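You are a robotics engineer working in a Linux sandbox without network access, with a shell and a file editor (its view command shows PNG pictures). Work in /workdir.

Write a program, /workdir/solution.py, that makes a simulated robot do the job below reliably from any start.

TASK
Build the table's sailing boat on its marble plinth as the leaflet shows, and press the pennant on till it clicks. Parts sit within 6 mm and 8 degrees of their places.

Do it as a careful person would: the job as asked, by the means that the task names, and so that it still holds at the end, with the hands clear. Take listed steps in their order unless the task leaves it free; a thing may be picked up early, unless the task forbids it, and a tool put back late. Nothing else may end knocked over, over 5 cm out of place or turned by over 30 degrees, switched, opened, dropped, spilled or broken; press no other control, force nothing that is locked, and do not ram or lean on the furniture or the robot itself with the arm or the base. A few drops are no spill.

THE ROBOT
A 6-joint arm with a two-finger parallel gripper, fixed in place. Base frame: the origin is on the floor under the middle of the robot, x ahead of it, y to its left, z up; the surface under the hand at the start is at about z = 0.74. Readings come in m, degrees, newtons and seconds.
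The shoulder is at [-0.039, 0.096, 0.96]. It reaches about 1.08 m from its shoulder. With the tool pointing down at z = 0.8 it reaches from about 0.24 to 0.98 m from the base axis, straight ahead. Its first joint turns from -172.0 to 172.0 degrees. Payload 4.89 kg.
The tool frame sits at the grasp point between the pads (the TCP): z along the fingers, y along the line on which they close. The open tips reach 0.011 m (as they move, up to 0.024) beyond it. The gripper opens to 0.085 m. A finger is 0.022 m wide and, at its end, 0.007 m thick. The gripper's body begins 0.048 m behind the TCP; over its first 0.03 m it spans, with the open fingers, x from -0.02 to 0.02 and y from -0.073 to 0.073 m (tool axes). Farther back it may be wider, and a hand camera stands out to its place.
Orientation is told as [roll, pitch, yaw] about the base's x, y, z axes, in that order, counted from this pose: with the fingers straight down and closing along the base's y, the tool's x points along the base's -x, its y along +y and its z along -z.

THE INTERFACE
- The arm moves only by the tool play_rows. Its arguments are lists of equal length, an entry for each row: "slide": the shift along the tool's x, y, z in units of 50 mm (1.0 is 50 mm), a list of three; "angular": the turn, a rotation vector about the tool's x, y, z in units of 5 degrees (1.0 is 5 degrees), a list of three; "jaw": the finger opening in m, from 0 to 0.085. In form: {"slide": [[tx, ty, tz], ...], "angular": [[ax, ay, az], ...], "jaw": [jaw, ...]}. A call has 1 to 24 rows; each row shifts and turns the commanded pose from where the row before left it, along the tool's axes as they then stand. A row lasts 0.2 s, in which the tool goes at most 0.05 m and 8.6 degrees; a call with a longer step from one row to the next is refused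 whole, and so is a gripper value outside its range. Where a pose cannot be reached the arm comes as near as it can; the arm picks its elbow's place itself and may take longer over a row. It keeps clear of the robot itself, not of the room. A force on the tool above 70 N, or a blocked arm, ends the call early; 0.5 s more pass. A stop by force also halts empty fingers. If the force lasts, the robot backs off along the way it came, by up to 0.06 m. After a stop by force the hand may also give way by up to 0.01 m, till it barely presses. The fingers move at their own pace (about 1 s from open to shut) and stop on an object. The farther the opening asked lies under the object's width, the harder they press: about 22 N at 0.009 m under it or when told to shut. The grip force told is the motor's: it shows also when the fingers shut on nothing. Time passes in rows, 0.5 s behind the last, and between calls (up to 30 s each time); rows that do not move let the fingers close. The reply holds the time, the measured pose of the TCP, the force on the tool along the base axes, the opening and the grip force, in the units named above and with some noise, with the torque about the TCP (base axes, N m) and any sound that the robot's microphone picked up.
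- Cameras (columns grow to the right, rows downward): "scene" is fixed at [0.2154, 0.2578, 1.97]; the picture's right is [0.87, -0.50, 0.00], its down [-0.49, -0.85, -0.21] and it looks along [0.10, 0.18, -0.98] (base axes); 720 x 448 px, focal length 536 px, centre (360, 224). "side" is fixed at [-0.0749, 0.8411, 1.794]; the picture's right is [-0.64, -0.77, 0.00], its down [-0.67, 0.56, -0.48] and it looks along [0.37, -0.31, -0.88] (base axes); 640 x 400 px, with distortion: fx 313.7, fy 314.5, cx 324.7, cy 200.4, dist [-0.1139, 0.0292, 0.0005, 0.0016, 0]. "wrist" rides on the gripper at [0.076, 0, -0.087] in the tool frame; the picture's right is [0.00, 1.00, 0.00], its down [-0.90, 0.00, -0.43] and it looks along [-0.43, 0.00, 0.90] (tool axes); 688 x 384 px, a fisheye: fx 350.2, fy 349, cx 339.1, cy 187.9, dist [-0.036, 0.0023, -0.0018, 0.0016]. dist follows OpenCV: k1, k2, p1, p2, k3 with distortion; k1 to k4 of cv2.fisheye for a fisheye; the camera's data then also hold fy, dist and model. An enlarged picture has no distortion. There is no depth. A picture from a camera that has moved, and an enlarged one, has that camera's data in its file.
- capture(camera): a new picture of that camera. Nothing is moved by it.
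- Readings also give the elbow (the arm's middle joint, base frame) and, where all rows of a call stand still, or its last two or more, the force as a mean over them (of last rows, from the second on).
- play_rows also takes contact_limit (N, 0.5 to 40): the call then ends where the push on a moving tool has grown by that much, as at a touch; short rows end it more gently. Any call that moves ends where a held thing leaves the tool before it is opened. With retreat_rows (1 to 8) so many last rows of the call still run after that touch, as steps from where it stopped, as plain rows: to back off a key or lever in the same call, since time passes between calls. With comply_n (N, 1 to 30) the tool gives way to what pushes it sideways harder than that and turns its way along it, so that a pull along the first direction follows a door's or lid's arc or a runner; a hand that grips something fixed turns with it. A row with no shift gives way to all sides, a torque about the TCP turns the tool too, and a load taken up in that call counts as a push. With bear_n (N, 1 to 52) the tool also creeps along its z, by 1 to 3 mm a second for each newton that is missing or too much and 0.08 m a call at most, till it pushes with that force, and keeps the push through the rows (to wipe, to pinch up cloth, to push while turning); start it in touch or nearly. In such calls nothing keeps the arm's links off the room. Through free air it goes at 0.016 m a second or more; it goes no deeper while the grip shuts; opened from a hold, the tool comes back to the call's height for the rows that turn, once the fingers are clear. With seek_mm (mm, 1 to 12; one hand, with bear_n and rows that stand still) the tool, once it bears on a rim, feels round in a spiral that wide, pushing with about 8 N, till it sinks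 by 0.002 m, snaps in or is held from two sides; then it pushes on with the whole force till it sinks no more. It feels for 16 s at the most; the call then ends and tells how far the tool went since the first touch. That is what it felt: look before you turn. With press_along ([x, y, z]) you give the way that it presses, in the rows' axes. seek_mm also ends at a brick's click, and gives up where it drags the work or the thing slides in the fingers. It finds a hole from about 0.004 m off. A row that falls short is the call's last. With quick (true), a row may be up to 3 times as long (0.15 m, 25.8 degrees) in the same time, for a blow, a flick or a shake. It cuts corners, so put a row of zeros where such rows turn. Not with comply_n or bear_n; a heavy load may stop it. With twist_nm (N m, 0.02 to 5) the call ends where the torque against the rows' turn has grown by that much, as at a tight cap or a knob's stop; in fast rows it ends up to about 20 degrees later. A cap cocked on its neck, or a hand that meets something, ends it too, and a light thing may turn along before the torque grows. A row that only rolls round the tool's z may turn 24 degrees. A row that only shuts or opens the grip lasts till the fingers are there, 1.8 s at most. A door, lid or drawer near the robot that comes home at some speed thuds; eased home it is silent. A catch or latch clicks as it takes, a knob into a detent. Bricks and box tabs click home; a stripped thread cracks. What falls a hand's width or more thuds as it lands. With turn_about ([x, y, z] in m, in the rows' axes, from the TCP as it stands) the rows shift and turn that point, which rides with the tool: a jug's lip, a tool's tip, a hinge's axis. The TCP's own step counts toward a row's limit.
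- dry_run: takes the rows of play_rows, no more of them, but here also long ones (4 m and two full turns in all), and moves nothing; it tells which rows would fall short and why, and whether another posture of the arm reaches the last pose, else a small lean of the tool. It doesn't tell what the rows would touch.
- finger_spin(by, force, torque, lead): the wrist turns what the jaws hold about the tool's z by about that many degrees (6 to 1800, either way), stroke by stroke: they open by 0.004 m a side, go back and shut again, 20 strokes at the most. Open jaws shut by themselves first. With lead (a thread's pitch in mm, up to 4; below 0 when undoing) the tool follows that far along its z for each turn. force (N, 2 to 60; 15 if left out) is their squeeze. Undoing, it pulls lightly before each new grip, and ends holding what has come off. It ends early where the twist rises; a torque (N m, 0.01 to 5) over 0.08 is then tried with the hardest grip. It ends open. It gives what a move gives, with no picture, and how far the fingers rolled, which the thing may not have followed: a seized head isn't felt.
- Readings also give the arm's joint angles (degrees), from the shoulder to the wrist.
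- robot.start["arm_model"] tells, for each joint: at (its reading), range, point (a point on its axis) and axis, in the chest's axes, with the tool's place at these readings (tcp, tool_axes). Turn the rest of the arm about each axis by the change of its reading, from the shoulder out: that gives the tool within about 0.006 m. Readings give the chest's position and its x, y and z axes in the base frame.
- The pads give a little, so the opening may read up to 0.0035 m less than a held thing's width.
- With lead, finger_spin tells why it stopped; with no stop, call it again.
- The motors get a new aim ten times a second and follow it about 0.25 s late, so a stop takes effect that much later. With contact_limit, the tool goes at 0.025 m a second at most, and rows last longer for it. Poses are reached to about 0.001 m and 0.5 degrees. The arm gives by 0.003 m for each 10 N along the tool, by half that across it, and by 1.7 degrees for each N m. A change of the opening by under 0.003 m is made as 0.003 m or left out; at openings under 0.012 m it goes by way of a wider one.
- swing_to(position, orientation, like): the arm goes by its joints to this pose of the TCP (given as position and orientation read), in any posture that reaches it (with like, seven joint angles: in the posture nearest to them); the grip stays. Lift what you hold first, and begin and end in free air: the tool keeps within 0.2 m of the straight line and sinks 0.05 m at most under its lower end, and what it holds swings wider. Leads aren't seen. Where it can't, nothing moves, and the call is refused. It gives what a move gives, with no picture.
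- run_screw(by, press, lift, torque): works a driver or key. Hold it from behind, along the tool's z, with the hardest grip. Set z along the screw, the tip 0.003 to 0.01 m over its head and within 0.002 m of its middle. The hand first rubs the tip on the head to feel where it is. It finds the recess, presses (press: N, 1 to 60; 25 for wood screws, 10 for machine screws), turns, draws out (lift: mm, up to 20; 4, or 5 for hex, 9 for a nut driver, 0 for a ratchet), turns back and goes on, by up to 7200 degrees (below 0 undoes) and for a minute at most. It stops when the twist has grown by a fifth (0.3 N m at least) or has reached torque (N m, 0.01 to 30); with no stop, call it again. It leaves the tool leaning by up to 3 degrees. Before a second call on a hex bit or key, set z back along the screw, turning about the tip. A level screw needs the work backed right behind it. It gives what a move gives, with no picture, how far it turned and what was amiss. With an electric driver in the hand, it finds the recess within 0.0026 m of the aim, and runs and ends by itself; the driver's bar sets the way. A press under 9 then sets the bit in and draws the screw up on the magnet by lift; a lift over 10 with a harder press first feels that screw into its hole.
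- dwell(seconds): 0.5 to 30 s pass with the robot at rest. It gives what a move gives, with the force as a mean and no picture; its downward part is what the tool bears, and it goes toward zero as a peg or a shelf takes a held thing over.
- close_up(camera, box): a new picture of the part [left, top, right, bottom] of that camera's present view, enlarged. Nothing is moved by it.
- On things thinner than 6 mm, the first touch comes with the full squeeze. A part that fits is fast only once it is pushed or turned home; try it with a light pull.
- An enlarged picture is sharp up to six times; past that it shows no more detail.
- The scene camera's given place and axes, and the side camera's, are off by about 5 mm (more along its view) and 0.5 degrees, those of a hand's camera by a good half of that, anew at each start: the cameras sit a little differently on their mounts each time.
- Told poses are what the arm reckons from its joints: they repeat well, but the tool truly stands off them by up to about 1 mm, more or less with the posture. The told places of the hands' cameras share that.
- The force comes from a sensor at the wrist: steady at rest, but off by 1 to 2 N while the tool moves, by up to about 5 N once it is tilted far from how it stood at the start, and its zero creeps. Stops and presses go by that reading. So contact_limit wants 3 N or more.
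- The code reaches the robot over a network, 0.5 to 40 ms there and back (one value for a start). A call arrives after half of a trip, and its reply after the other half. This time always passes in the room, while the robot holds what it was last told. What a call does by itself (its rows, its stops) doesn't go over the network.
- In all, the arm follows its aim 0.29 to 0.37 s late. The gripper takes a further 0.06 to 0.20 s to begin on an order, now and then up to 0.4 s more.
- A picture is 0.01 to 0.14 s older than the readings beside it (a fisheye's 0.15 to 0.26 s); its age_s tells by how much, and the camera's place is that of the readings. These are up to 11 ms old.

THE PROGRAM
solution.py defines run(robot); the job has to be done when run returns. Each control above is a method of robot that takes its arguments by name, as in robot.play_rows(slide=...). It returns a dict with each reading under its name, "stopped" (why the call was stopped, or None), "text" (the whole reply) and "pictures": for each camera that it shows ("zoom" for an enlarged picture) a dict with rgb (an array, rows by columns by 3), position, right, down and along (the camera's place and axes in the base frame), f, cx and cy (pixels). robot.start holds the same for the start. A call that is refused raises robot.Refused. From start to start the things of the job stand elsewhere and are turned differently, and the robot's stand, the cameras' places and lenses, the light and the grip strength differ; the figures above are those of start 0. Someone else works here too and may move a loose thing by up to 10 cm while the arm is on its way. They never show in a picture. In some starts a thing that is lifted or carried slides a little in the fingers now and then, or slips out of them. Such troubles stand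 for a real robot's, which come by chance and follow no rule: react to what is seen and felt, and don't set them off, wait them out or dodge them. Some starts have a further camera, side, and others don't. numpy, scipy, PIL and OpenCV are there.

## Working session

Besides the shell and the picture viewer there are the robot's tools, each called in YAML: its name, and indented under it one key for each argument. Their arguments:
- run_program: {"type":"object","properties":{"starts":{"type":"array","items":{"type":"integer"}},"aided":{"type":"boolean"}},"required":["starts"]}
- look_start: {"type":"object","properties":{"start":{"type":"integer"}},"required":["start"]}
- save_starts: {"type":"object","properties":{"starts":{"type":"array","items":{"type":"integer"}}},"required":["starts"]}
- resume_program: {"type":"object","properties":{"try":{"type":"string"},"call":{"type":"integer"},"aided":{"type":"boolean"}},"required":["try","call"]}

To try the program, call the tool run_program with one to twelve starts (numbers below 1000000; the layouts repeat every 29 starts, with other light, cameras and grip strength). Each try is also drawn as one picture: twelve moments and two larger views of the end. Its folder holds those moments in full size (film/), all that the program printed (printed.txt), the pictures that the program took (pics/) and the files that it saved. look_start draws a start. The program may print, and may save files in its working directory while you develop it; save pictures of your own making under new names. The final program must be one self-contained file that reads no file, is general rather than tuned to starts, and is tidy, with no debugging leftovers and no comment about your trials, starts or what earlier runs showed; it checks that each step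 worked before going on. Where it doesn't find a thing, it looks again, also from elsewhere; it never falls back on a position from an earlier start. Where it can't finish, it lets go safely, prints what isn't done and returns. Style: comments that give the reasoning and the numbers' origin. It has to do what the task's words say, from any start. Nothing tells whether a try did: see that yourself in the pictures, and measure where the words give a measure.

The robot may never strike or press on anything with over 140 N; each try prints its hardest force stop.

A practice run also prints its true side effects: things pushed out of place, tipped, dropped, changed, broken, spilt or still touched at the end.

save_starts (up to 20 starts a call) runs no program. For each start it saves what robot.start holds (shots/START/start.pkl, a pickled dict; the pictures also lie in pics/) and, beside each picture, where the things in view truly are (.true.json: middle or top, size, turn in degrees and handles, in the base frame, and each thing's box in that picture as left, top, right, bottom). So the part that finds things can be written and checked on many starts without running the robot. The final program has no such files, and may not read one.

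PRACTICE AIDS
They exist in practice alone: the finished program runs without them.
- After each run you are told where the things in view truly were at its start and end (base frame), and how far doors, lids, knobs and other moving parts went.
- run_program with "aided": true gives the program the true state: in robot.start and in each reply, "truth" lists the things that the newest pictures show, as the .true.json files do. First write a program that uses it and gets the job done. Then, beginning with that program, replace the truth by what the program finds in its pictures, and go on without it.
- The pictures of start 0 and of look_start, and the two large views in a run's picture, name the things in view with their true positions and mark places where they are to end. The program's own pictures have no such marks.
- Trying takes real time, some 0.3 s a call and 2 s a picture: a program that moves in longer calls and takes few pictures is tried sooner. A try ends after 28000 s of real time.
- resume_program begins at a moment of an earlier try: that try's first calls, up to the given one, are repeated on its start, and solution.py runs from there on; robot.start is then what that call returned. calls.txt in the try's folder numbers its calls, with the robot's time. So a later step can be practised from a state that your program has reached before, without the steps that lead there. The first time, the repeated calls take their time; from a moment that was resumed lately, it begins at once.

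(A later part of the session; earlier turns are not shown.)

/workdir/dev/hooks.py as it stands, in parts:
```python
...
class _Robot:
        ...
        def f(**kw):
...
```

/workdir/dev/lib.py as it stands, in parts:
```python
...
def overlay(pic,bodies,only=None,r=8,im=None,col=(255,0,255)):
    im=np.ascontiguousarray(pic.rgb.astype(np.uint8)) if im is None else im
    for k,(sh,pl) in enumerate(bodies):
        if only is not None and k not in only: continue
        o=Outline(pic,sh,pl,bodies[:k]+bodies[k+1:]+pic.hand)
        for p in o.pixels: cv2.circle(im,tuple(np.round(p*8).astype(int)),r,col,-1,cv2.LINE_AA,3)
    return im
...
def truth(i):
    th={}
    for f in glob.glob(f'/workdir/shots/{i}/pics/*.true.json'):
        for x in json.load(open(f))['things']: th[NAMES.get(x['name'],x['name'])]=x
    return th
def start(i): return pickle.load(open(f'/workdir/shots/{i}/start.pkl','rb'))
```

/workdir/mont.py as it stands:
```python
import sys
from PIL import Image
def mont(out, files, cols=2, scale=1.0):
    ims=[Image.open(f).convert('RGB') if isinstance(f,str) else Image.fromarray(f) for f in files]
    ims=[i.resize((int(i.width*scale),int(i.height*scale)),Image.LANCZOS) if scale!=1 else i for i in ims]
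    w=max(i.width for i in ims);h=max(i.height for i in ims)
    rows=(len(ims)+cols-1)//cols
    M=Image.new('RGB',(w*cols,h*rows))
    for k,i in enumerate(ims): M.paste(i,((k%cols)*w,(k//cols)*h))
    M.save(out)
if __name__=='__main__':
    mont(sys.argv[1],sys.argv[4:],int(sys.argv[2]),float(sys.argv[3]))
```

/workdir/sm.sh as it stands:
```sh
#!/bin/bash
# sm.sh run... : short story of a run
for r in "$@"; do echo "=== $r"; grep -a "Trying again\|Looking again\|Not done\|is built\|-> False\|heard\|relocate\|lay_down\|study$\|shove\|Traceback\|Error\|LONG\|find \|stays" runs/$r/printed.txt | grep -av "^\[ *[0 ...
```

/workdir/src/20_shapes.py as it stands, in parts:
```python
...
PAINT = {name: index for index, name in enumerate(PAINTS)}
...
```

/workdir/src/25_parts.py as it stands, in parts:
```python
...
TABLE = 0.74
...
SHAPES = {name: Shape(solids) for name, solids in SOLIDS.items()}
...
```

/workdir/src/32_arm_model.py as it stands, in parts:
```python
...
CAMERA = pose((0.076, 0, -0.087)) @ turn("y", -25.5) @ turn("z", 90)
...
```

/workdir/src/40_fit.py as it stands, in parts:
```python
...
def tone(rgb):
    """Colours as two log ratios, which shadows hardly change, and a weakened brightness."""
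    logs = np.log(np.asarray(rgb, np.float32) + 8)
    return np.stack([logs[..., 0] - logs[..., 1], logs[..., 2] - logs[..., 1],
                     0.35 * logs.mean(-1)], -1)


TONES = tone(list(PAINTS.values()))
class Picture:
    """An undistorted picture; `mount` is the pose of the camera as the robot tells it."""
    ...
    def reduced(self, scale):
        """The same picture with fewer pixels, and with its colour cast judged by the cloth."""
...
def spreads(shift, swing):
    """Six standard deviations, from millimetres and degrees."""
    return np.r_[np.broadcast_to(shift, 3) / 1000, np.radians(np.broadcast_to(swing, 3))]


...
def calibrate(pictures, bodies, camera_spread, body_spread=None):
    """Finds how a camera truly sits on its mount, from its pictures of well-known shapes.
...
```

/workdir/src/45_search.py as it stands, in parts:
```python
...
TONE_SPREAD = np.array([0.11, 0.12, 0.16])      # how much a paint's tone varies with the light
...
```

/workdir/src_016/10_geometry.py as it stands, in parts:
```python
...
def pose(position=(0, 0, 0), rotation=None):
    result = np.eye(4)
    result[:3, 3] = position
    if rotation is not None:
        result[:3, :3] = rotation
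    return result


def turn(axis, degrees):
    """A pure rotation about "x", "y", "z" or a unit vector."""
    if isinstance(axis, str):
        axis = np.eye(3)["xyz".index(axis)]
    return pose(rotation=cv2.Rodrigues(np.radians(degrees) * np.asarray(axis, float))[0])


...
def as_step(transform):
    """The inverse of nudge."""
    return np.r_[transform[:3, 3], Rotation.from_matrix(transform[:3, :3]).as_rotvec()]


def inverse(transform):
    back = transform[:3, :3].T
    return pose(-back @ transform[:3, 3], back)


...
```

```bash
cd /workdir; grep -a "calibrate " runs/018_start3/printed.txt runs/019_start*/printed.txt | cut -c1-170; ./sm.sh 019_start10 | head -60; python mont.py v/a.jpg 3 0.8 runs/019_start3/f082_sailblock.jpg runs/019_start3/f084_plinth.jpg runs/019_start9/f068_sailblock.jpg
```

```text
runs/018_start3/printed.txt:[ 25    44]   calibrate [ 0.19 -0.8   3.97] [0.25 0.12 0.01] body [-1.62 -1.94  0.07] [-0.01  0.04  0.01] [0.5 0.5]
runs/018_start3/printed.txt:[ 25    44]  calibrate [-5.46  0.41 -8.75] [-0.03  0.32 -0.21] body [ 0. -0. -0.] [-0.  0. -0.] [0.86 0.27]
runs/019_start10/printed.txt:[ 26    51]   calibrate [-2.17 -0.27  3.23] [-0.46  0.04 -1.12] body [-3.85  0.94  0.02] [-0.04 -0.12  1.48] [0.7 0.3]
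runs/019_start10/printed.txt:[ 26    51]  calibrate [ -1.75   1.19 -15.05] [-0.03  0.11 -0.26] body [-0. -0.  0.] [-0.  0. -0.] [0.89 0.09]
runs/019_start3/printed.txt:[ 25    44]   calibrate [ 0.15 -0.1   4.8 ] [ 0.4   0.08 -0.07] body [-1.6   2.68 -0.12] [-0.01  0.07 -0.87] [0.44 0.56]
runs/019_start3/printed.txt:[ 56   121]   calibrate [ 0.19 -0.07  4.83] [ 0.44  0.07 -0.04] body [ 0.08 -2.57 -0.24] [ 0.02 -0.06 -0.93] [0.44 0.56]
runs/019_start3/printed.txt:[ 86   193]   calibrate [-0.16 -0.04  4.73] [ 0.42  0.11 -0.14] body [-1.81  2.59 -0.09] [-0.01  0.06 -0.81] [0.44 0.56]
runs/019_start3/printed.txt:[117   269]   calibrate [ 0.24 -1.58  4.3 ] [ 0.12  0.04 -0.16] body [-0.45 -2.38 -0.15] [ 0.01 -0.07 -0.75] [0.45 0.58]
runs/019_start6/printed.txt:[ 25    40]   calibrate [-2.36  0.18  0.73] [ 0.01 -0.39  0.25] body [ 4.01 -1.89 -0.25] [-0.08 -0.05 -0.37] [0.91 0.1 ]
runs/019_start6/printed.txt:[ 25    40]  calibrate [-3.11 -0.45 -0.89] [-0.04  0.15  0.12] body [-0. -0. -0.] [-0.  0.  0.] [0.77 0.21]
runs/019_start7/printed.txt:[ 37    78]   calibrate [ 0.02  5.17 -0.86] [-0.15 -0.05  0.03] body [ 6.46  2.03 -0.17] [-0.   -0.08 -0.11] [0.61 0.38]
runs/019_start7/printed.txt:[ 37    78]  calibrate [-0.35 -1.05 -9.72] [-0.07  0.04 -0.16] body [-0. -0. -0.] [-0.  0. -0.] [0.93 0.05]
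runs/019_start8/printed.txt:[ 26    51]   calibrate [ 1.74 -0.76  0.63] [-0.19 -0.03  0.3 ] body [ 1.27 -0.67 -0.27] [-0.04 -0.08 -0.23] [0.87 0.13]
runs/019_start8/printed.txt:[ 26    51]  calibrate [-1.7  -0.78 -3.99] [-0.02  0.08 -0.15] body [ 0. -0.  0.] [-0.  0.  0.] [0.56 0.42]
=== 019_start10
[ 61   115]   relocate plinth
[ 67   124]  take_aim -> False
[ 67   124]  study
[ 74   133]   relocate plinth
[ 81   148]  take_aim -> False
[ 81   148]  study
[143   232]   relocate hull
[150   247]  take_aim -> False
[150   247]  study
[158   262]   relocate hull
[165   277]  take_aim -> False
[165   277]  study
[173   293]   relocate hull
[180   307]  take_aim -> False
[180   307]  study
[226   379]   relocate hull
[232   388]  take_aim -> False
[232   388]  study
[240   405]   relocate hull
[246   414]  take_aim -> False
[246   414]  study
[254   432]   relocate hull
[260   442]  take_aim -> False
[260   442]  study
[284   495]   relocate wheel
Trying again, as the wheel was not as it had been seen.
[407   686]   relocate hull
[414   700]  take_aim -> False
[414   700]  study
[421   712]   relocate hull
[428   727]  take_aim -> False
[428   727]  study
[443   750]  lower -> False
[443   750]  study
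[450   761]   relocate hull
[450   761]     LONG FIRST ROW (0.007544981079318862, 8.823808958400269) [ 50.2  37.3  79.8 115.9  90.2 -83.9] [0.4  0.63 0.88] [0.41 0.62 0
[457   776]  take_aim -> False
[457   776]  study
[480   810]  lower -> False
[480   810]  study
[512   858]   LONG FIRST ROW (0.001970977655658299, 8.855707494339871) [  46.3   33.5   81.8  102.8   82.3 -148.2] [0.38 0.57 0.89] [0.38 0.
[543   905]   LONG FIRST ROW (0.012096400106372134, 8.844185435447539) [  46.    33.8   81.6  102.8   82.3 -148.5] [0.38 0.57 0.89] [0.37 0.
[562   932]   relocate hull
[569   946]  take_aim -> False
[569   946]  study
[574   956]   LONG FIRST ROW (0.012079918312769137, 8.694840999491213) [  65.9   16.5   99.8   69.5  133.6 -122.8] [0.26 0.36 1.  ] [0.26 0.
[577   962]   relocate hull
[584   976]  take_aim -> False
[584   976]  study
[589   986]   LONG FIRST ROW (0.011664083608687134, 8.736566232462971) [  65.9   16.2  100.2   70.2  133.9 -122.9] [0.26 0.36 1.  ] [0.26 0.
[592   992]   relocate hull
[599  1006]  take_aim -> False
[599  1006]  study
[643  1069]  lower -> False
[643  1069]  study
[687  1128]  lower -> False
[687  1128]  study
[758  1223]  lower -> False
[758  1223]  lay_down
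```

View /workdir/v/a.jpg

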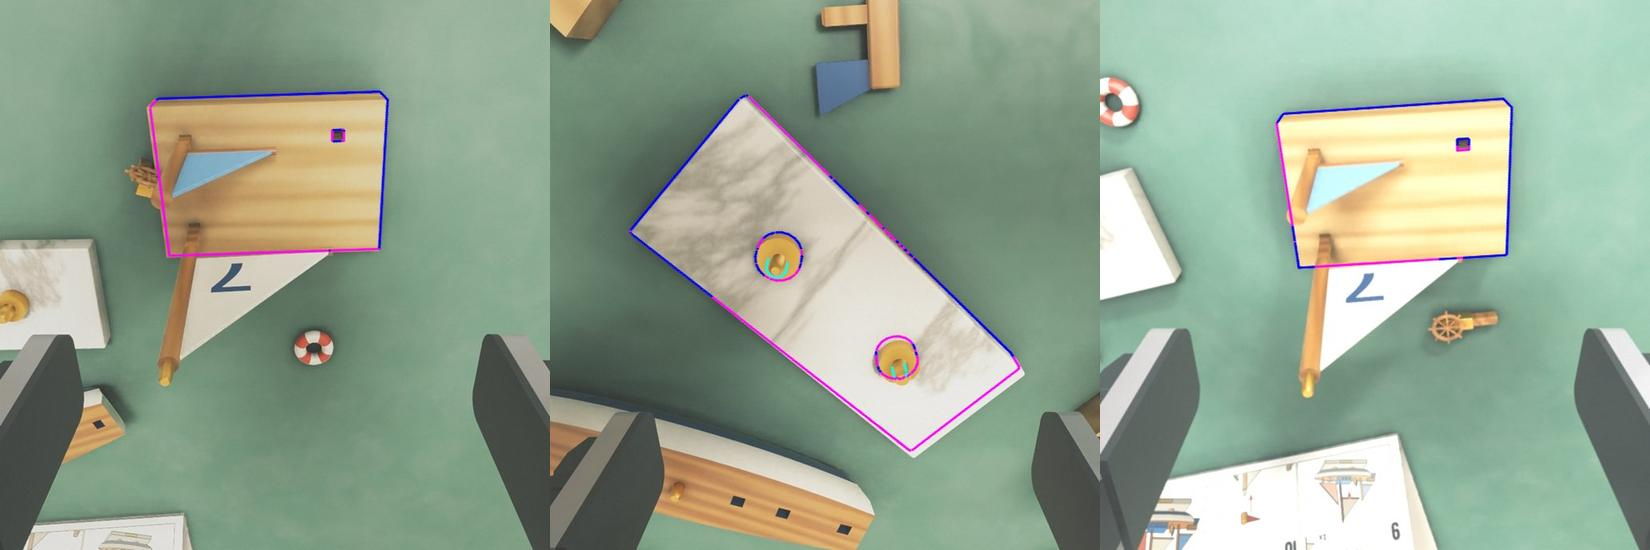

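```bash
cd /workdir; grep -a "calibrate " runs/01[0-8]*/printed.txt | grep -av "body \[ *-*0\. *-*0\. *-*0\.\]" | cut -c1-170; ls runs/019_start3/pics | head -30 | tr '\n' ' '; head -30 runs/019_start3/calls.txt | tr '\n' ';'; cd dev; python - <<'EOF'
from lib import *
for i in range(12):
    t=truth(i); print(i,[ (n,t[n].get('size')) for n in ('plinth','hull') if n in t], start(i)['pictures']['wrist']['f'], start(i)['position'])
EOF
```

```text
runs/013_start0/printed.txt:[ 25    46]   calibrate [-1.92  2.51  1.93] [-0.12 -0.03  0.19] body [ 3.84  1.   -0.15] [ 0.    0.03 -0.19] 0.91
runs/016_start0/printed.txt:[ 25    46]   calibrate [-1.87  2.4   1.69] [-0.13 -0.03  0.21] body [ 4.01  1.11 -0.23] [-0.    0.04 -0.19] 0.91
runs/016_start1/printed.txt:[ 25    46]   calibrate [-3.39 -2.09  2.21] [-0.19  0.02  0.09] body [ 2.51 -2.82 -0.1 ] [-0.03  0.08  0.12] 0.67
runs/017_start0/printed.txt:[ 26    51]   calibrate [-1.96  2.48  1.71] [-0.12 -0.03  0.23] body [-4.05 -1.06 -0.28] [ 0.01 -0.04 -0.21] [0.87 0.13]
runs/017_start1/printed.txt:[ 25    46]   calibrate [-3.42 -1.61  2.07] [-0.1   0.01  0.16] body [ 2.4  -2.7  -0.02] [-0.04  0.09  0.01] [0.68 0.32]
runs/018_start2/printed.txt:[ 25    51]   calibrate [ 0.15  0.92 -5.03] [-0.3   0.14 -0.27] body [3.47 0.69 0.  ] [-0.01 -0.07  0.39] [0.55 0.45]
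runs/018_start3/printed.txt:[ 25    44]   calibrate [ 0.19 -0.8   3.97] [0.25 0.12 0.01] body [-1.62 -1.94  0.07] [-0.01  0.04  0.01] [0.5 0.5]
runs/018_start4/printed.txt:[ 25    49]   calibrate [1.47 2.77 1.98] [-0.05 -0.18  0.3 ] body [-3.43  0.98 -0.29] [-0.02 -0.06 -0.35] [0.91 0.09]
runs/018_start5/printed.txt:[ 26    50]   calibrate [ 0.68 -0.05  0.01] [0.02 0.12 0.33] body [ 1.14 -1.06 -0.06] [-0.04 -0.12 -0.23] [0.86 0.14]
000_scene.json 000_scene.png 000_side.json 000_side.png 000_wrist.json 000_wrist.png 003_scene.json 003_scene.png 007_zoom.json 007_zoom.png 011_zoom.json 011_zoom.png 014_zoom.json 014_zoom.png 019_zoom.json 019_zoom.png 023_zoom.json 023_zoom.png 027_zoom.json 027_zoom.png 030_zoom.json 030_zoom.png 045_scene.json 045_scene.png 049_zoom.json 049_zoom.png 053_zoom.json 053_zoom.png 056_zoom.json 056_zoom.png 1 3.3 s play_rows;2 4.3 s dwell;3 4.3 s capture;4 13.2 s play_rows;5 14.2 s dwell;6 14.2 s close_up;7 17.9 s play_rows;8 18.9 s dwell;9 18.9 s close_up;10 21.5 s play_rows;11 22.5 s dwell;12 22.5 s close_up;13 28.6 s play_rows;14 31.0 s play_rows;15 32.0 s dwell;16 32.0 s close_up;17 34.2 s play_rows;18 35.2 s dwell;19 35.2 s close_up;20 39.3 s play_rows;21 40.3 s dwell;22 40.3 s close_up;23 42.7 s play_rows;24 43.7 s dwell;25 43.7 s close_up;26 49.8 s play_rows;27 55.2 s play_rows;28 60.6 s play_rows;29 66.0 s play_rows;30 71.3 s play_rows;0 [('plinth', [0.24, 0.1, 0.046]), ('hull', [0.32, 0.058, 0.062])] 350.2 [0.2682, 0.409, 1.0085]
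1 [('plinth', [0.24, 0.1, 0.046]), ('hull', [0.32, 0.058, 0.062])] 350.2 [0.3295, 0.4295, 1.0385]
2 [('hull', [0.32, 0.058, 0.062])] 350.2 [0.5896, 0.1368, 1.0496]
3 [('plinth', [0.24, 0.1, 0.046]), ('hull', [0.32, 0.058, 0.062])] 350.2 [0.209, 0.5628, 1.0273]
4 [('plinth', [0.24, 0.1, 0.046]), ('hull', [0.32, 0.058, 0.062])] 350.2 [0.4891, 0.2734, 1.027]
5 [('hull', [0.32, 0.058, 0.062])] 350.2 [0.557, 0.0627, 1.0041]
6 [('plinth', [0.24, 0.1, 0.046]), ('hull', [0.32, 0.058, 0.062])] 350.2 [0.4428, -0.1086, 1.0089]
7 [('plinth', [0.24, 0.1, 0.046]), ('hull', [0.32, 0.058, 0.062])] 350.2 [0.3728, 0.2361, 1.0112]
8 [('plinth', [0.24, 0.1, 0.046]), ('hull', [0.32, 0.058, 0.062])] 350.2 [0.3189, 0.5012, 1.0918]
9 [('plinth', [0.24, 0.1, 0.046]), ('hull', [0.32, 0.058, 0.062])] 350.2 [0.3893, 0.2445, 1.0287]
10 [('plinth', [0.24, 0.1, 0.046]), ('hull', [0.32, 0.058, 0.062])] 350.2 [0.2347, 0.4857, 1.0682]
11 [('hull', [0.32, 0.058, 0.062])] 350.2 [0.5241, 0.226, 1.0173]
```

```bash
cd /workdir/dev; cat > t10.py <<'EOF'
from lib import *
from PIL import Image
def load(f,jaw=.085):
    d=json.load(open(f)); d['rgb']=np.array(Image.open(f[:-4]+'png').convert('RGB'))
    p=Picture(d); return Picture(d,p.mount@inverse(CAMERA),jaw)
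def calpics(run):
    z=sorted(glob.glob(f'/workdir/runs/{run}/pics/*_zoom.json')); return z
def plinth(i):
    t=truth(i).get('plinth')
    if t is None: return None
    return pose((*t['centre'][:2],TABLE))@turn('z',t['yaw'] if 'yaw' in t else t['turn'])
if __name__=='__main__':
    print(truth(3)['plinth'])
    pics=[load(f) for f in calpics('019_start3')[3:7]]
    pl=pose((.35,.655,TABLE))
    for cs in (spreads(3,.4),spreads(10,1)):
        fix,F=calibrate(pics,[(SHAPES['plinth'],pl)],cs,spreads((6,6,.5),(.05,.05,2)))
        s=as_step(fix); b=as_step(inverse(pl)@F.place); print(s[:3]*1000,np.degrees(s[3:]),b[:3]*1000,np.degrees(b[3:]),F[1:])
    ims=[overlay(p,[(SHAPES['plinth'],F.place)]) for p in pics]
    cv2.imwrite('/workdir/v/a.jpg',np.vstack([np.hstack(ims[:2]),np.hstack(ims[2:])])[...,::-1])
    print([ (p.focus,p.centre) for p in pics])
EOF
python t10.py
```

```text
{'name': 'marble plinth', 'centre': [0.35, 0.655, 0.763], 'size': [0.24, 0.1, 0.046], 'yaw': 0.0, 'tilt': 0, 'foot_top_z': [0.74, 0.786], 'box': [300, 188, 402, 246]}
[ 0.748 -2.618  4.409] [-0.089 -0.022  0.217] [0.268 0.443 0.12 ] [ 0.018  0.018 -0.219] (np.float64(0.9090331427874961), np.float64(0.10615267052300552))
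[ 0.903 -2.74   4.502] [-0.105 -0.051  0.261] [0.267 0.44  0.034] [ 0.017  0.017 -0.269] (np.float64(0.9085146719618592), np.float64(0.1068982487812795))
[(614.5, array([356.8, 388.7])), (626.2, array([349.1, 365.3])), (608.7, array([326.5, 407.3])), (629.3, array([348. , 358.7]))]
```

View /workdir/v/a.jpg

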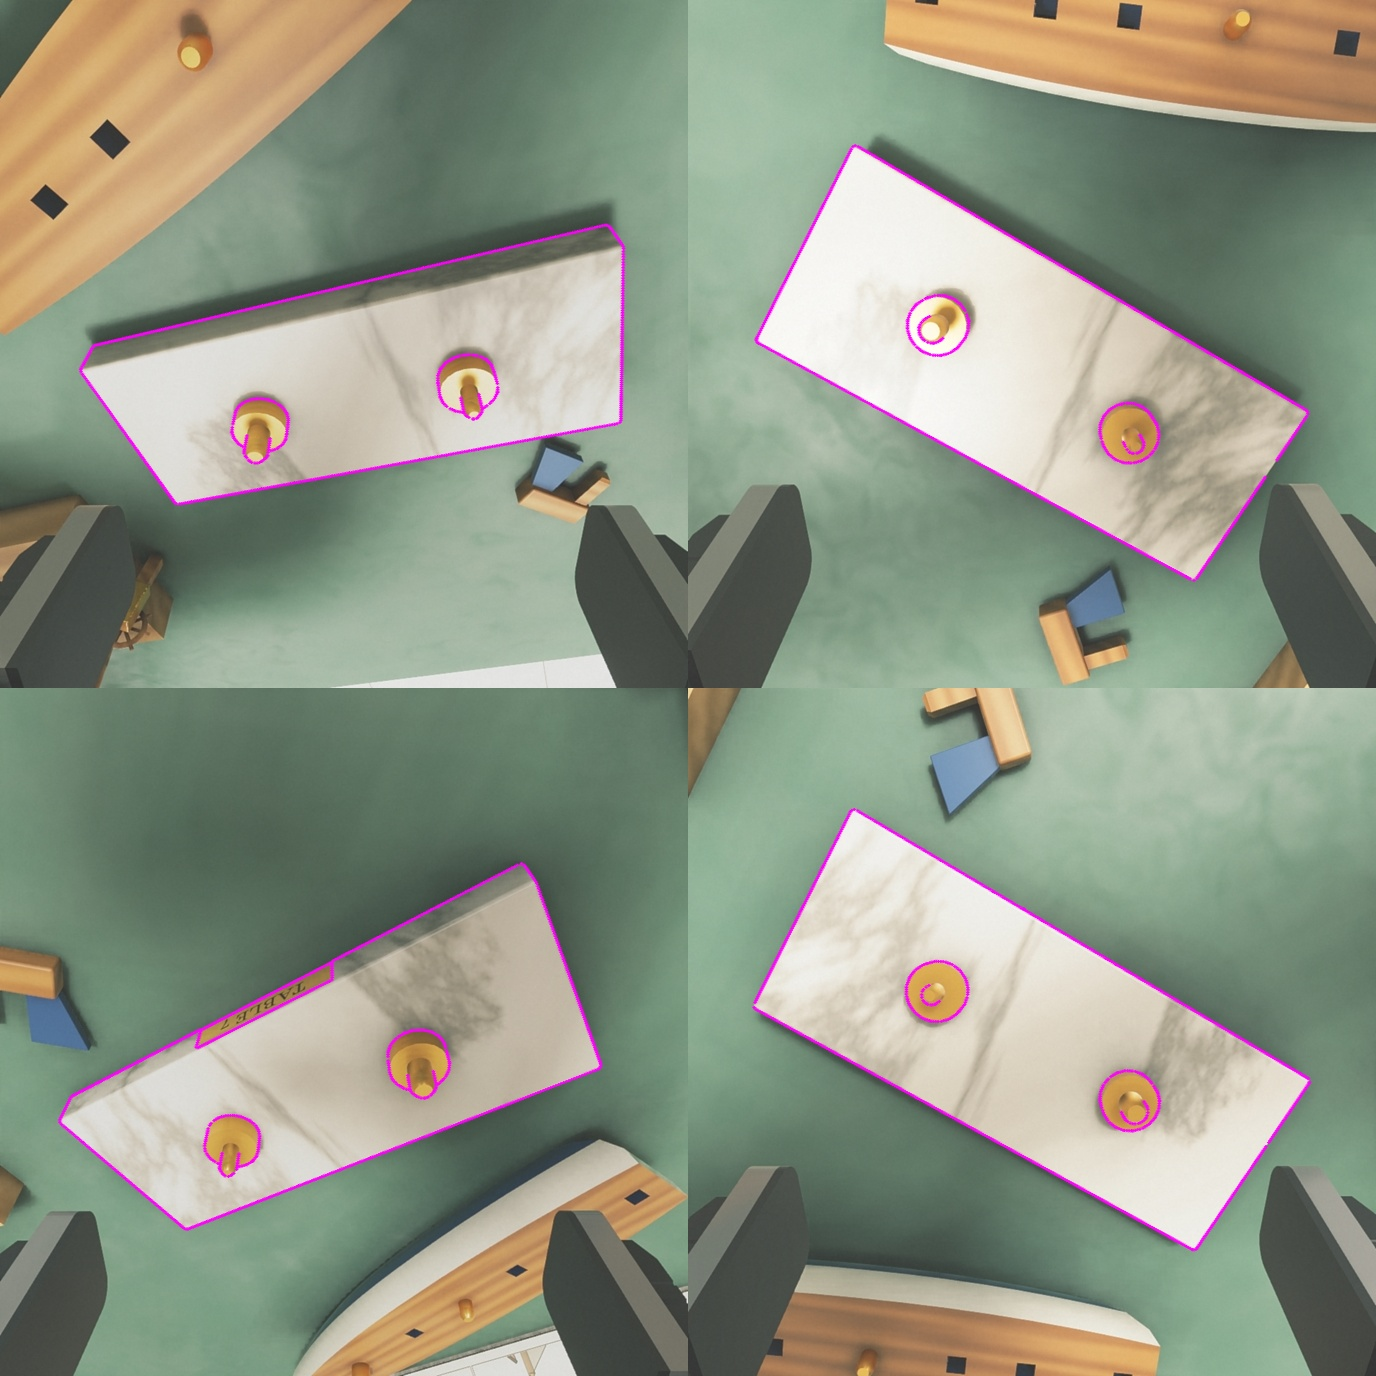

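```bash
cd /workdir/dev; grep -n "PAINTS" -A8 ../src/20_shapes.py | head -30; cat > t11.py <<'EOF'
from t10 import *
fs=calpics('019_start9'); print(fs[-2:])
p=load(fs[-1]); r=p.reduced(1.0)
from PIL import Image
cv2.imwrite('/workdir/v/a.jpg',np.hstack([p.rgb,r.rgb]).clip(0,255).astype(np.uint8)[...,::-1])
for px in [(300,222),(290,235),(330,212)]:
    print(p.rgb[px[1],px[0]],r.rgb[px[1],px[0]],(tone(r.rgb[px[1],px[0]])-TONES[PAINT['blue']])/TONE_SPREAD)
EOF
python t11.py
```

```text
5:PAINTS = {
6-    "table": (112, 150, 118), "wood": (181, 148, 94), "pine": (199, 177, 112),
7-    "brass": (174, 143, 76), "hole": (57, 62, 57), "blue": (102, 160, 185),
8-    "navy": (84, 115, 125), "red": (175, 103, 80), "orange": (180, 115, 84),
9-    "white": (238, 249, 214), "marble": (213, 223, 187), "hand": (44, 50, 46),
10-}
11:PAINT = {name: index for index, name in enumerate(PAINTS)}
12-
13-
14-def box(x, y, z):
15-    return np.array([(a, b, c) for a in x for b in y for c in z], float)
16-
17-
18-def rounded_box(x, y, z, radius):
19-    """A box whose edges are rounded, with three facets to the quarter circle."""
['/workdir/runs/019_start9/pics/041_zoom.json', '/workdir/runs/019_start9/pics/045_zoom.json']
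[205. 252. 255.] [154.363 202.356 181.055] [ 1.496 -2.046  0.433]
[205. 253. 254.] [157.619 206.949 183.465] [ 1.48  -2.12   0.472]
[207. 254. 255.] [152.54  200.245 177.987] [ 1.485 -2.098  0.405]
```

View /workdir/v/a.jpg

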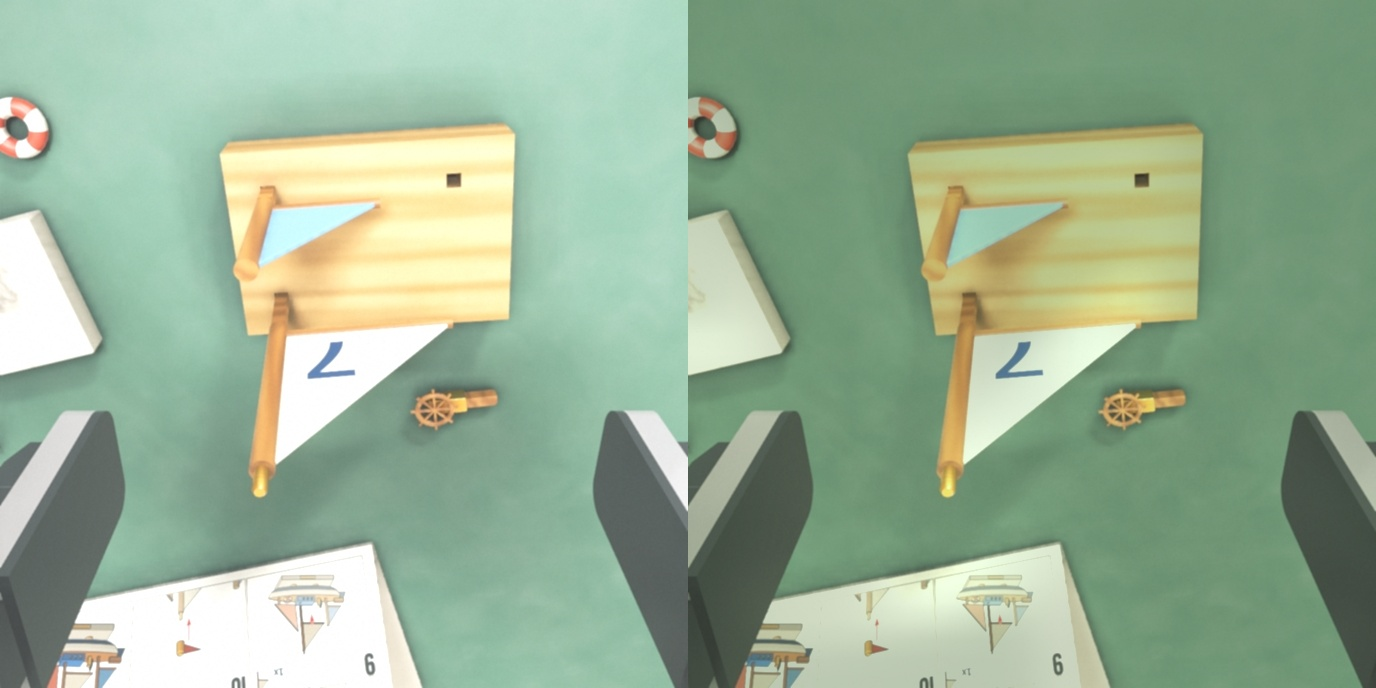

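```bash
cd /workdir/dev; python - <<'EOF'
from lib import *
ims=[]
for i in range(20):
    s=start(i); out=[]
    for c in ('wrist','scene'):
        p=Picture(s['pictures'][c]); out.append((np.median(p.rgb[p.green],0).round(), round(float((p.rgb.max(2)>250).mean()),2)))
    print(i,out)
    ims.append(cv2.resize(s['pictures']['wrist']['rgb'],(344,192)))
cv2.imwrite('/workdir/v/a.jpg',np.vstack([np.hstack(ims[k:k+5]) for k in range(0,20,5)])[...,::-1])
EOF
ls; sed -n 1,5p ../src/20_shapes.py
```

```text
0 [(array([103., 132., 107.], dtype=float32), 0.0), (array([104., 130., 103.], dtype=float32), 0.0)]
1 [(array([ 97., 121., 102.], dtype=float32), 0.0), (array([ 94., 118.,  99.], dtype=float32), 0.0)]
2 [(array([ 88., 112.,  96.], dtype=float32), 0.0), (array([100., 113.,  91.], dtype=float32), 0.0)]
3 [(array([ 86., 108.,  93.], dtype=float32), 0.0), (array([ 92., 118., 101.], dtype=float32), 0.0)]
4 [(array([106., 128., 107.], dtype=float32), 0.0), (array([ 88., 116., 105.], dtype=float32), 0.0)]
5 [(array([ 92., 115.,  94.], dtype=float32), 0.0), (array([109., 134., 105.], dtype=float32), 0.0)]
6 [(array([ 97., 121., 100.], dtype=float32), 0.0), (array([115., 138., 112.], dtype=float32), 0.01)]
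7 [(array([125., 160., 144.], dtype=float32), 0.05), (array([112., 129., 110.], dtype=float32), 0.02)]
8 [(array([111., 139., 120.], dtype=float32), 0.0), (array([ 96., 108.,  90.], dtype=float32), 0.0)]
9 [(array([114., 148., 132.], dtype=float32), 0.05), (array([108., 134., 115.], dtype=float32), 0.0)]
10 [(array([116., 141., 118.], dtype=float32), 0.0), (array([109., 133., 113.], dtype=float32), 0.01)]
11 [(array([79., 99., 85.], dtype=float32), 0.0), (array([ 92., 107.,  89.], dtype=float32), 0.0)]
12 [(array([ 93., 116.,  99.], dtype=float32), 0.0), (array([105., 133., 115.], dtype=float32), 0.01)]
13 [(array([107., 134., 114.], dtype=float32), 0.0), (array([137., 170., 143.], dtype=float32), 0.15)]
14 [(array([100., 124., 108.], dtype=float32), 0.0), (array([112., 138., 120.], dtype=float32), 0.01)]
15 [(array([106., 137., 116.], dtype=float32), 0.0), (array([108., 135., 115.], dtype=float32), 0.09)]
16 [(array([105., 129., 109.], dtype=float32), 0.0), (array([ 99., 126., 109.], dtype=float32), 0.0)]
17 [(array([ 98., 125., 104.], dtype=float32), 0.0), (array([104., 127., 104.], dtype=float32), 0.0)]
18 [(array([112., 140., 120.], dtype=float32), 0.0), (array([102., 126., 108.], dtype=float32), 0.0)]
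19 [(array([124., 155., 130.], dtype=float32), 0.03), (array([104., 132., 113.], dtype=float32), 0.0)]
b1.pkl
b2.pkl
b2.py
b3.py
b4.pkl
b4.py
bundle.py
e1.py
ed.py
exp1.py
exp2.py
hooks.py
lib.py
meas.py
p.py
params.py
rests.py
show.py
t1.py
t10.py
t11.py
t2.py
t3.py
t4.py
t5.py
t6.py
t7.py
t8.py
t9.py
worlds.pkl
x0.py
# --------------------------------------------------------------------------- shapes
# Every thing is a union of painted convex solids, given by their corners in millimetres.

# The paints' median colours in pictures that are balanced so that the cloth has its colour.
PAINTS = {
```

View /workdir/v/a.jpg

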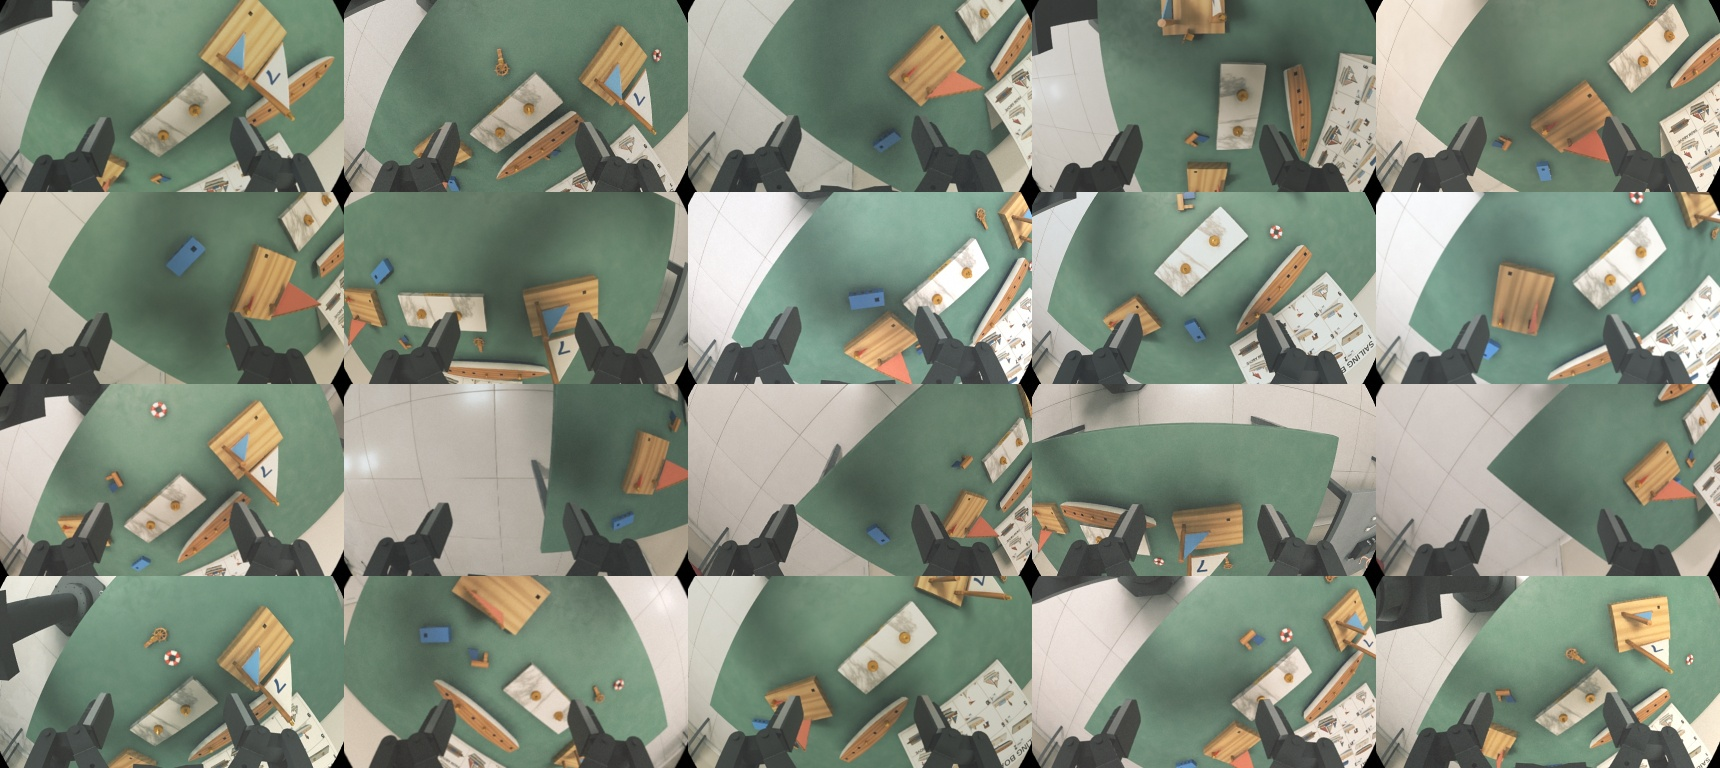

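```bash
cd /workdir; for r in 019_start3 019_start6 019_start7 019_start8 019_start10; do echo $r; grep -a "aim off" runs/$r/printed.txt | sed 's/\].*aim off//' | awk '{printf "%s %s %s %s; ", $1,$2,$3,$4}' | sed 's/\[ */[/g' | cut -c1-700; echo; done; ./sm.sh 019_start6 019_start7 019_start8
```

```text
019_start3
[32 79 [3.65; [38 97 [3.74; [41 100 [2.4; [47 108 [2.07; [51 116 [2.31; [62 153 [9.64; [65 163 [4.38; [68 167 [4.93; [93 229 [7.8; [96 240 [2.12; [99 245 [9.53; [102 248 [5.09 1.03]; [105 253 [3.76 0.97]; [108 256 [4.25 1.31]; [112 265 [5.27 0.9; [115 268 [4.72 1.05]; [123 300 [4.27 0.71]; 

019_start6
[63 118 [2.03; [64 119 [2.03; [66 121 [2.27; [125 205 [2.09 0.22]; [126 208 [2.11 0.22]; [133 215 [2.01 0.35]; [136 219 [2.09 0.35]; [179 304 [2.8 0.22]; [182 306 [2.75 0.08]; [183 307 [2.45 0.08]; [184 308 [3.12 0.14]; [185 309 [2.88 0.22]; [245 390 [2.23 0.13]; [246 391 [2.21 0.13]; [248 393 [2.26 0.28]; [249 394 [2.4 0.21]; [398 642 [2.06 0.2; [400 647 [2.14 0.29]; [401 648 [2.14 0.29]; [464 738 [2.71 0.29]; [466 740 [4.12 0.38]; [468 743 [5.32 0.47]; [470 745 [6.65 0.5; [472 747 [7.48 0.59]; 

019_start7
[378 612 [2.72 0.24]; [380 615 [4.14 0.24]; [382 617 [5.57 0.28]; [384 619 [6.13 0.28]; [416 659 [2.02 0.11]; 

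019_start8
[120 202 [2.16 0.16]; [188 305 [2.8 0.37]; [192 309 [2.34 0.16]; [193 311 [2.19 0.16]; [194 312 [2.28 0.16]; [195 313 [2.96 0.29]; [196 314 [2.62 0.47]; [197 314 [2.73 0.38]; [199 317 [2.7 0.38]; [200 318 [2.78 0.38]; [202 321 [2.69 0.38]; [242 379 [2.11 0.35]; [243 380 [2.07 0.44]; [325 514 [2.27 0.42]; [326 516 [2.31 0.42]; [370 590 [3.87 0.35]; [373 592 [4.15 0.37]; [374 594 [3.82 0.37]; [375 596 [4.55 0.37]; [376 597 [4.46 0.37]; [377 598 [3.99 0.67]; [378 599 [3.93 0.61]; [379 600 [4.01 0.69]; [381 602 [4.01 0.43]; [382 603 [4.25 0.43]; [384 607 [4.87 0.43]; [386 610 [3.11 0.52]; [389 613 [2.63 0.5; [390 614 [2.61 0.58]; [391 615 [2.85 0.32]; [392 615 [2.83 0.27]; [393 616 [3.08 0.28]; 

019_start10
[130 218 [2.11 0.31]; [131 219 [2.11 0.31]; [182 317 [2.01 0.63]; [207 354 [2.89 0.36]; [210 356 [2.77 0.43]; [211 358 [2.29 0.48]; [212 360 [2.26 0.48]; [213 361 [2.27 0.48]; [214 362 [2.89 0.68]; [215 363 [2.97 0.55]; [216 364 [3.1 0.39]; [218 366 [3.08 0.39]; [219 367 [2.42 0.39]; [221 370 [2.49 0.39]; [230 387 [2.44 0.69]; [233 395 [2.99 0.81]; [244 414 [2.29 0.57]; [247 422 [2.67 0.46]; [258 440 [2.14 0.53]; [261 449 [2.98 0.55]; [282 494 [5.23 0.5; [285 498 [4.85 0.74]; [289 506 [6.13 0.92]; [293 519 [6.02 0.88]; [296 521 [5.43 1.05]; [297 524 [5.53 1.08]; [298 526 [6.04 1.08]; [299 526 [6.14 1.08]; [300 527 [5.9 0.87]; [301 528 [6.2 0.89]; [302 529 [5.72 0.95]; [304 531 [5.68 0.95]; [

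=== 019_start6
[ 44    87]   relocate hull
[ 50    97]    measure -> False
Trying again, as the hull was not as it had been seen.
[140   225]  take_aim -> False
[140   225]  study
[340   524]   relocate hull
[348   541]  take_aim -> False
[348   541]  study
[356   560]  take_aim -> False
[356   560]  study
[365   581]  take_aim -> False
[365   581]  study
[374   601]  take_aim -> False
[374   601]  study
[472   747]  . 2  [ 607.3 -317.5 1026.4] F [0.0, 0.8, 16.7] w 0.0 heard: snap
The boat is built, and its pennant has clicked.
=== 019_start7
      2 Looking again, as a block is not where the overview showed it.
[384   619]  . 2  [ 477.2  451.6 1026.3] F [-0.3, 0.8, 14.2] w 0.0 heard: snap
The boat is built, and its pennant has clicked.
=== 019_start8
Trying again, as the hull has slipped out of the fingers.
[ 85   152]  take_aim -> False
[ 85   152]  study
[134   218]  take_aim -> False
[134   218]  study
[274   430]  take_aim -> False
[274   430]  study
[283   450]  take_aim -> False
[283   450]  study
[400   630]   measure -> False
[400   630]   relocate jib
[483   753]  . 2  [ 370.4  487.3 1026.5] F [0.1, 0.6, 13.7] w 0.0 heard: snap
The boat is built, and its pennant has clicked.
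```

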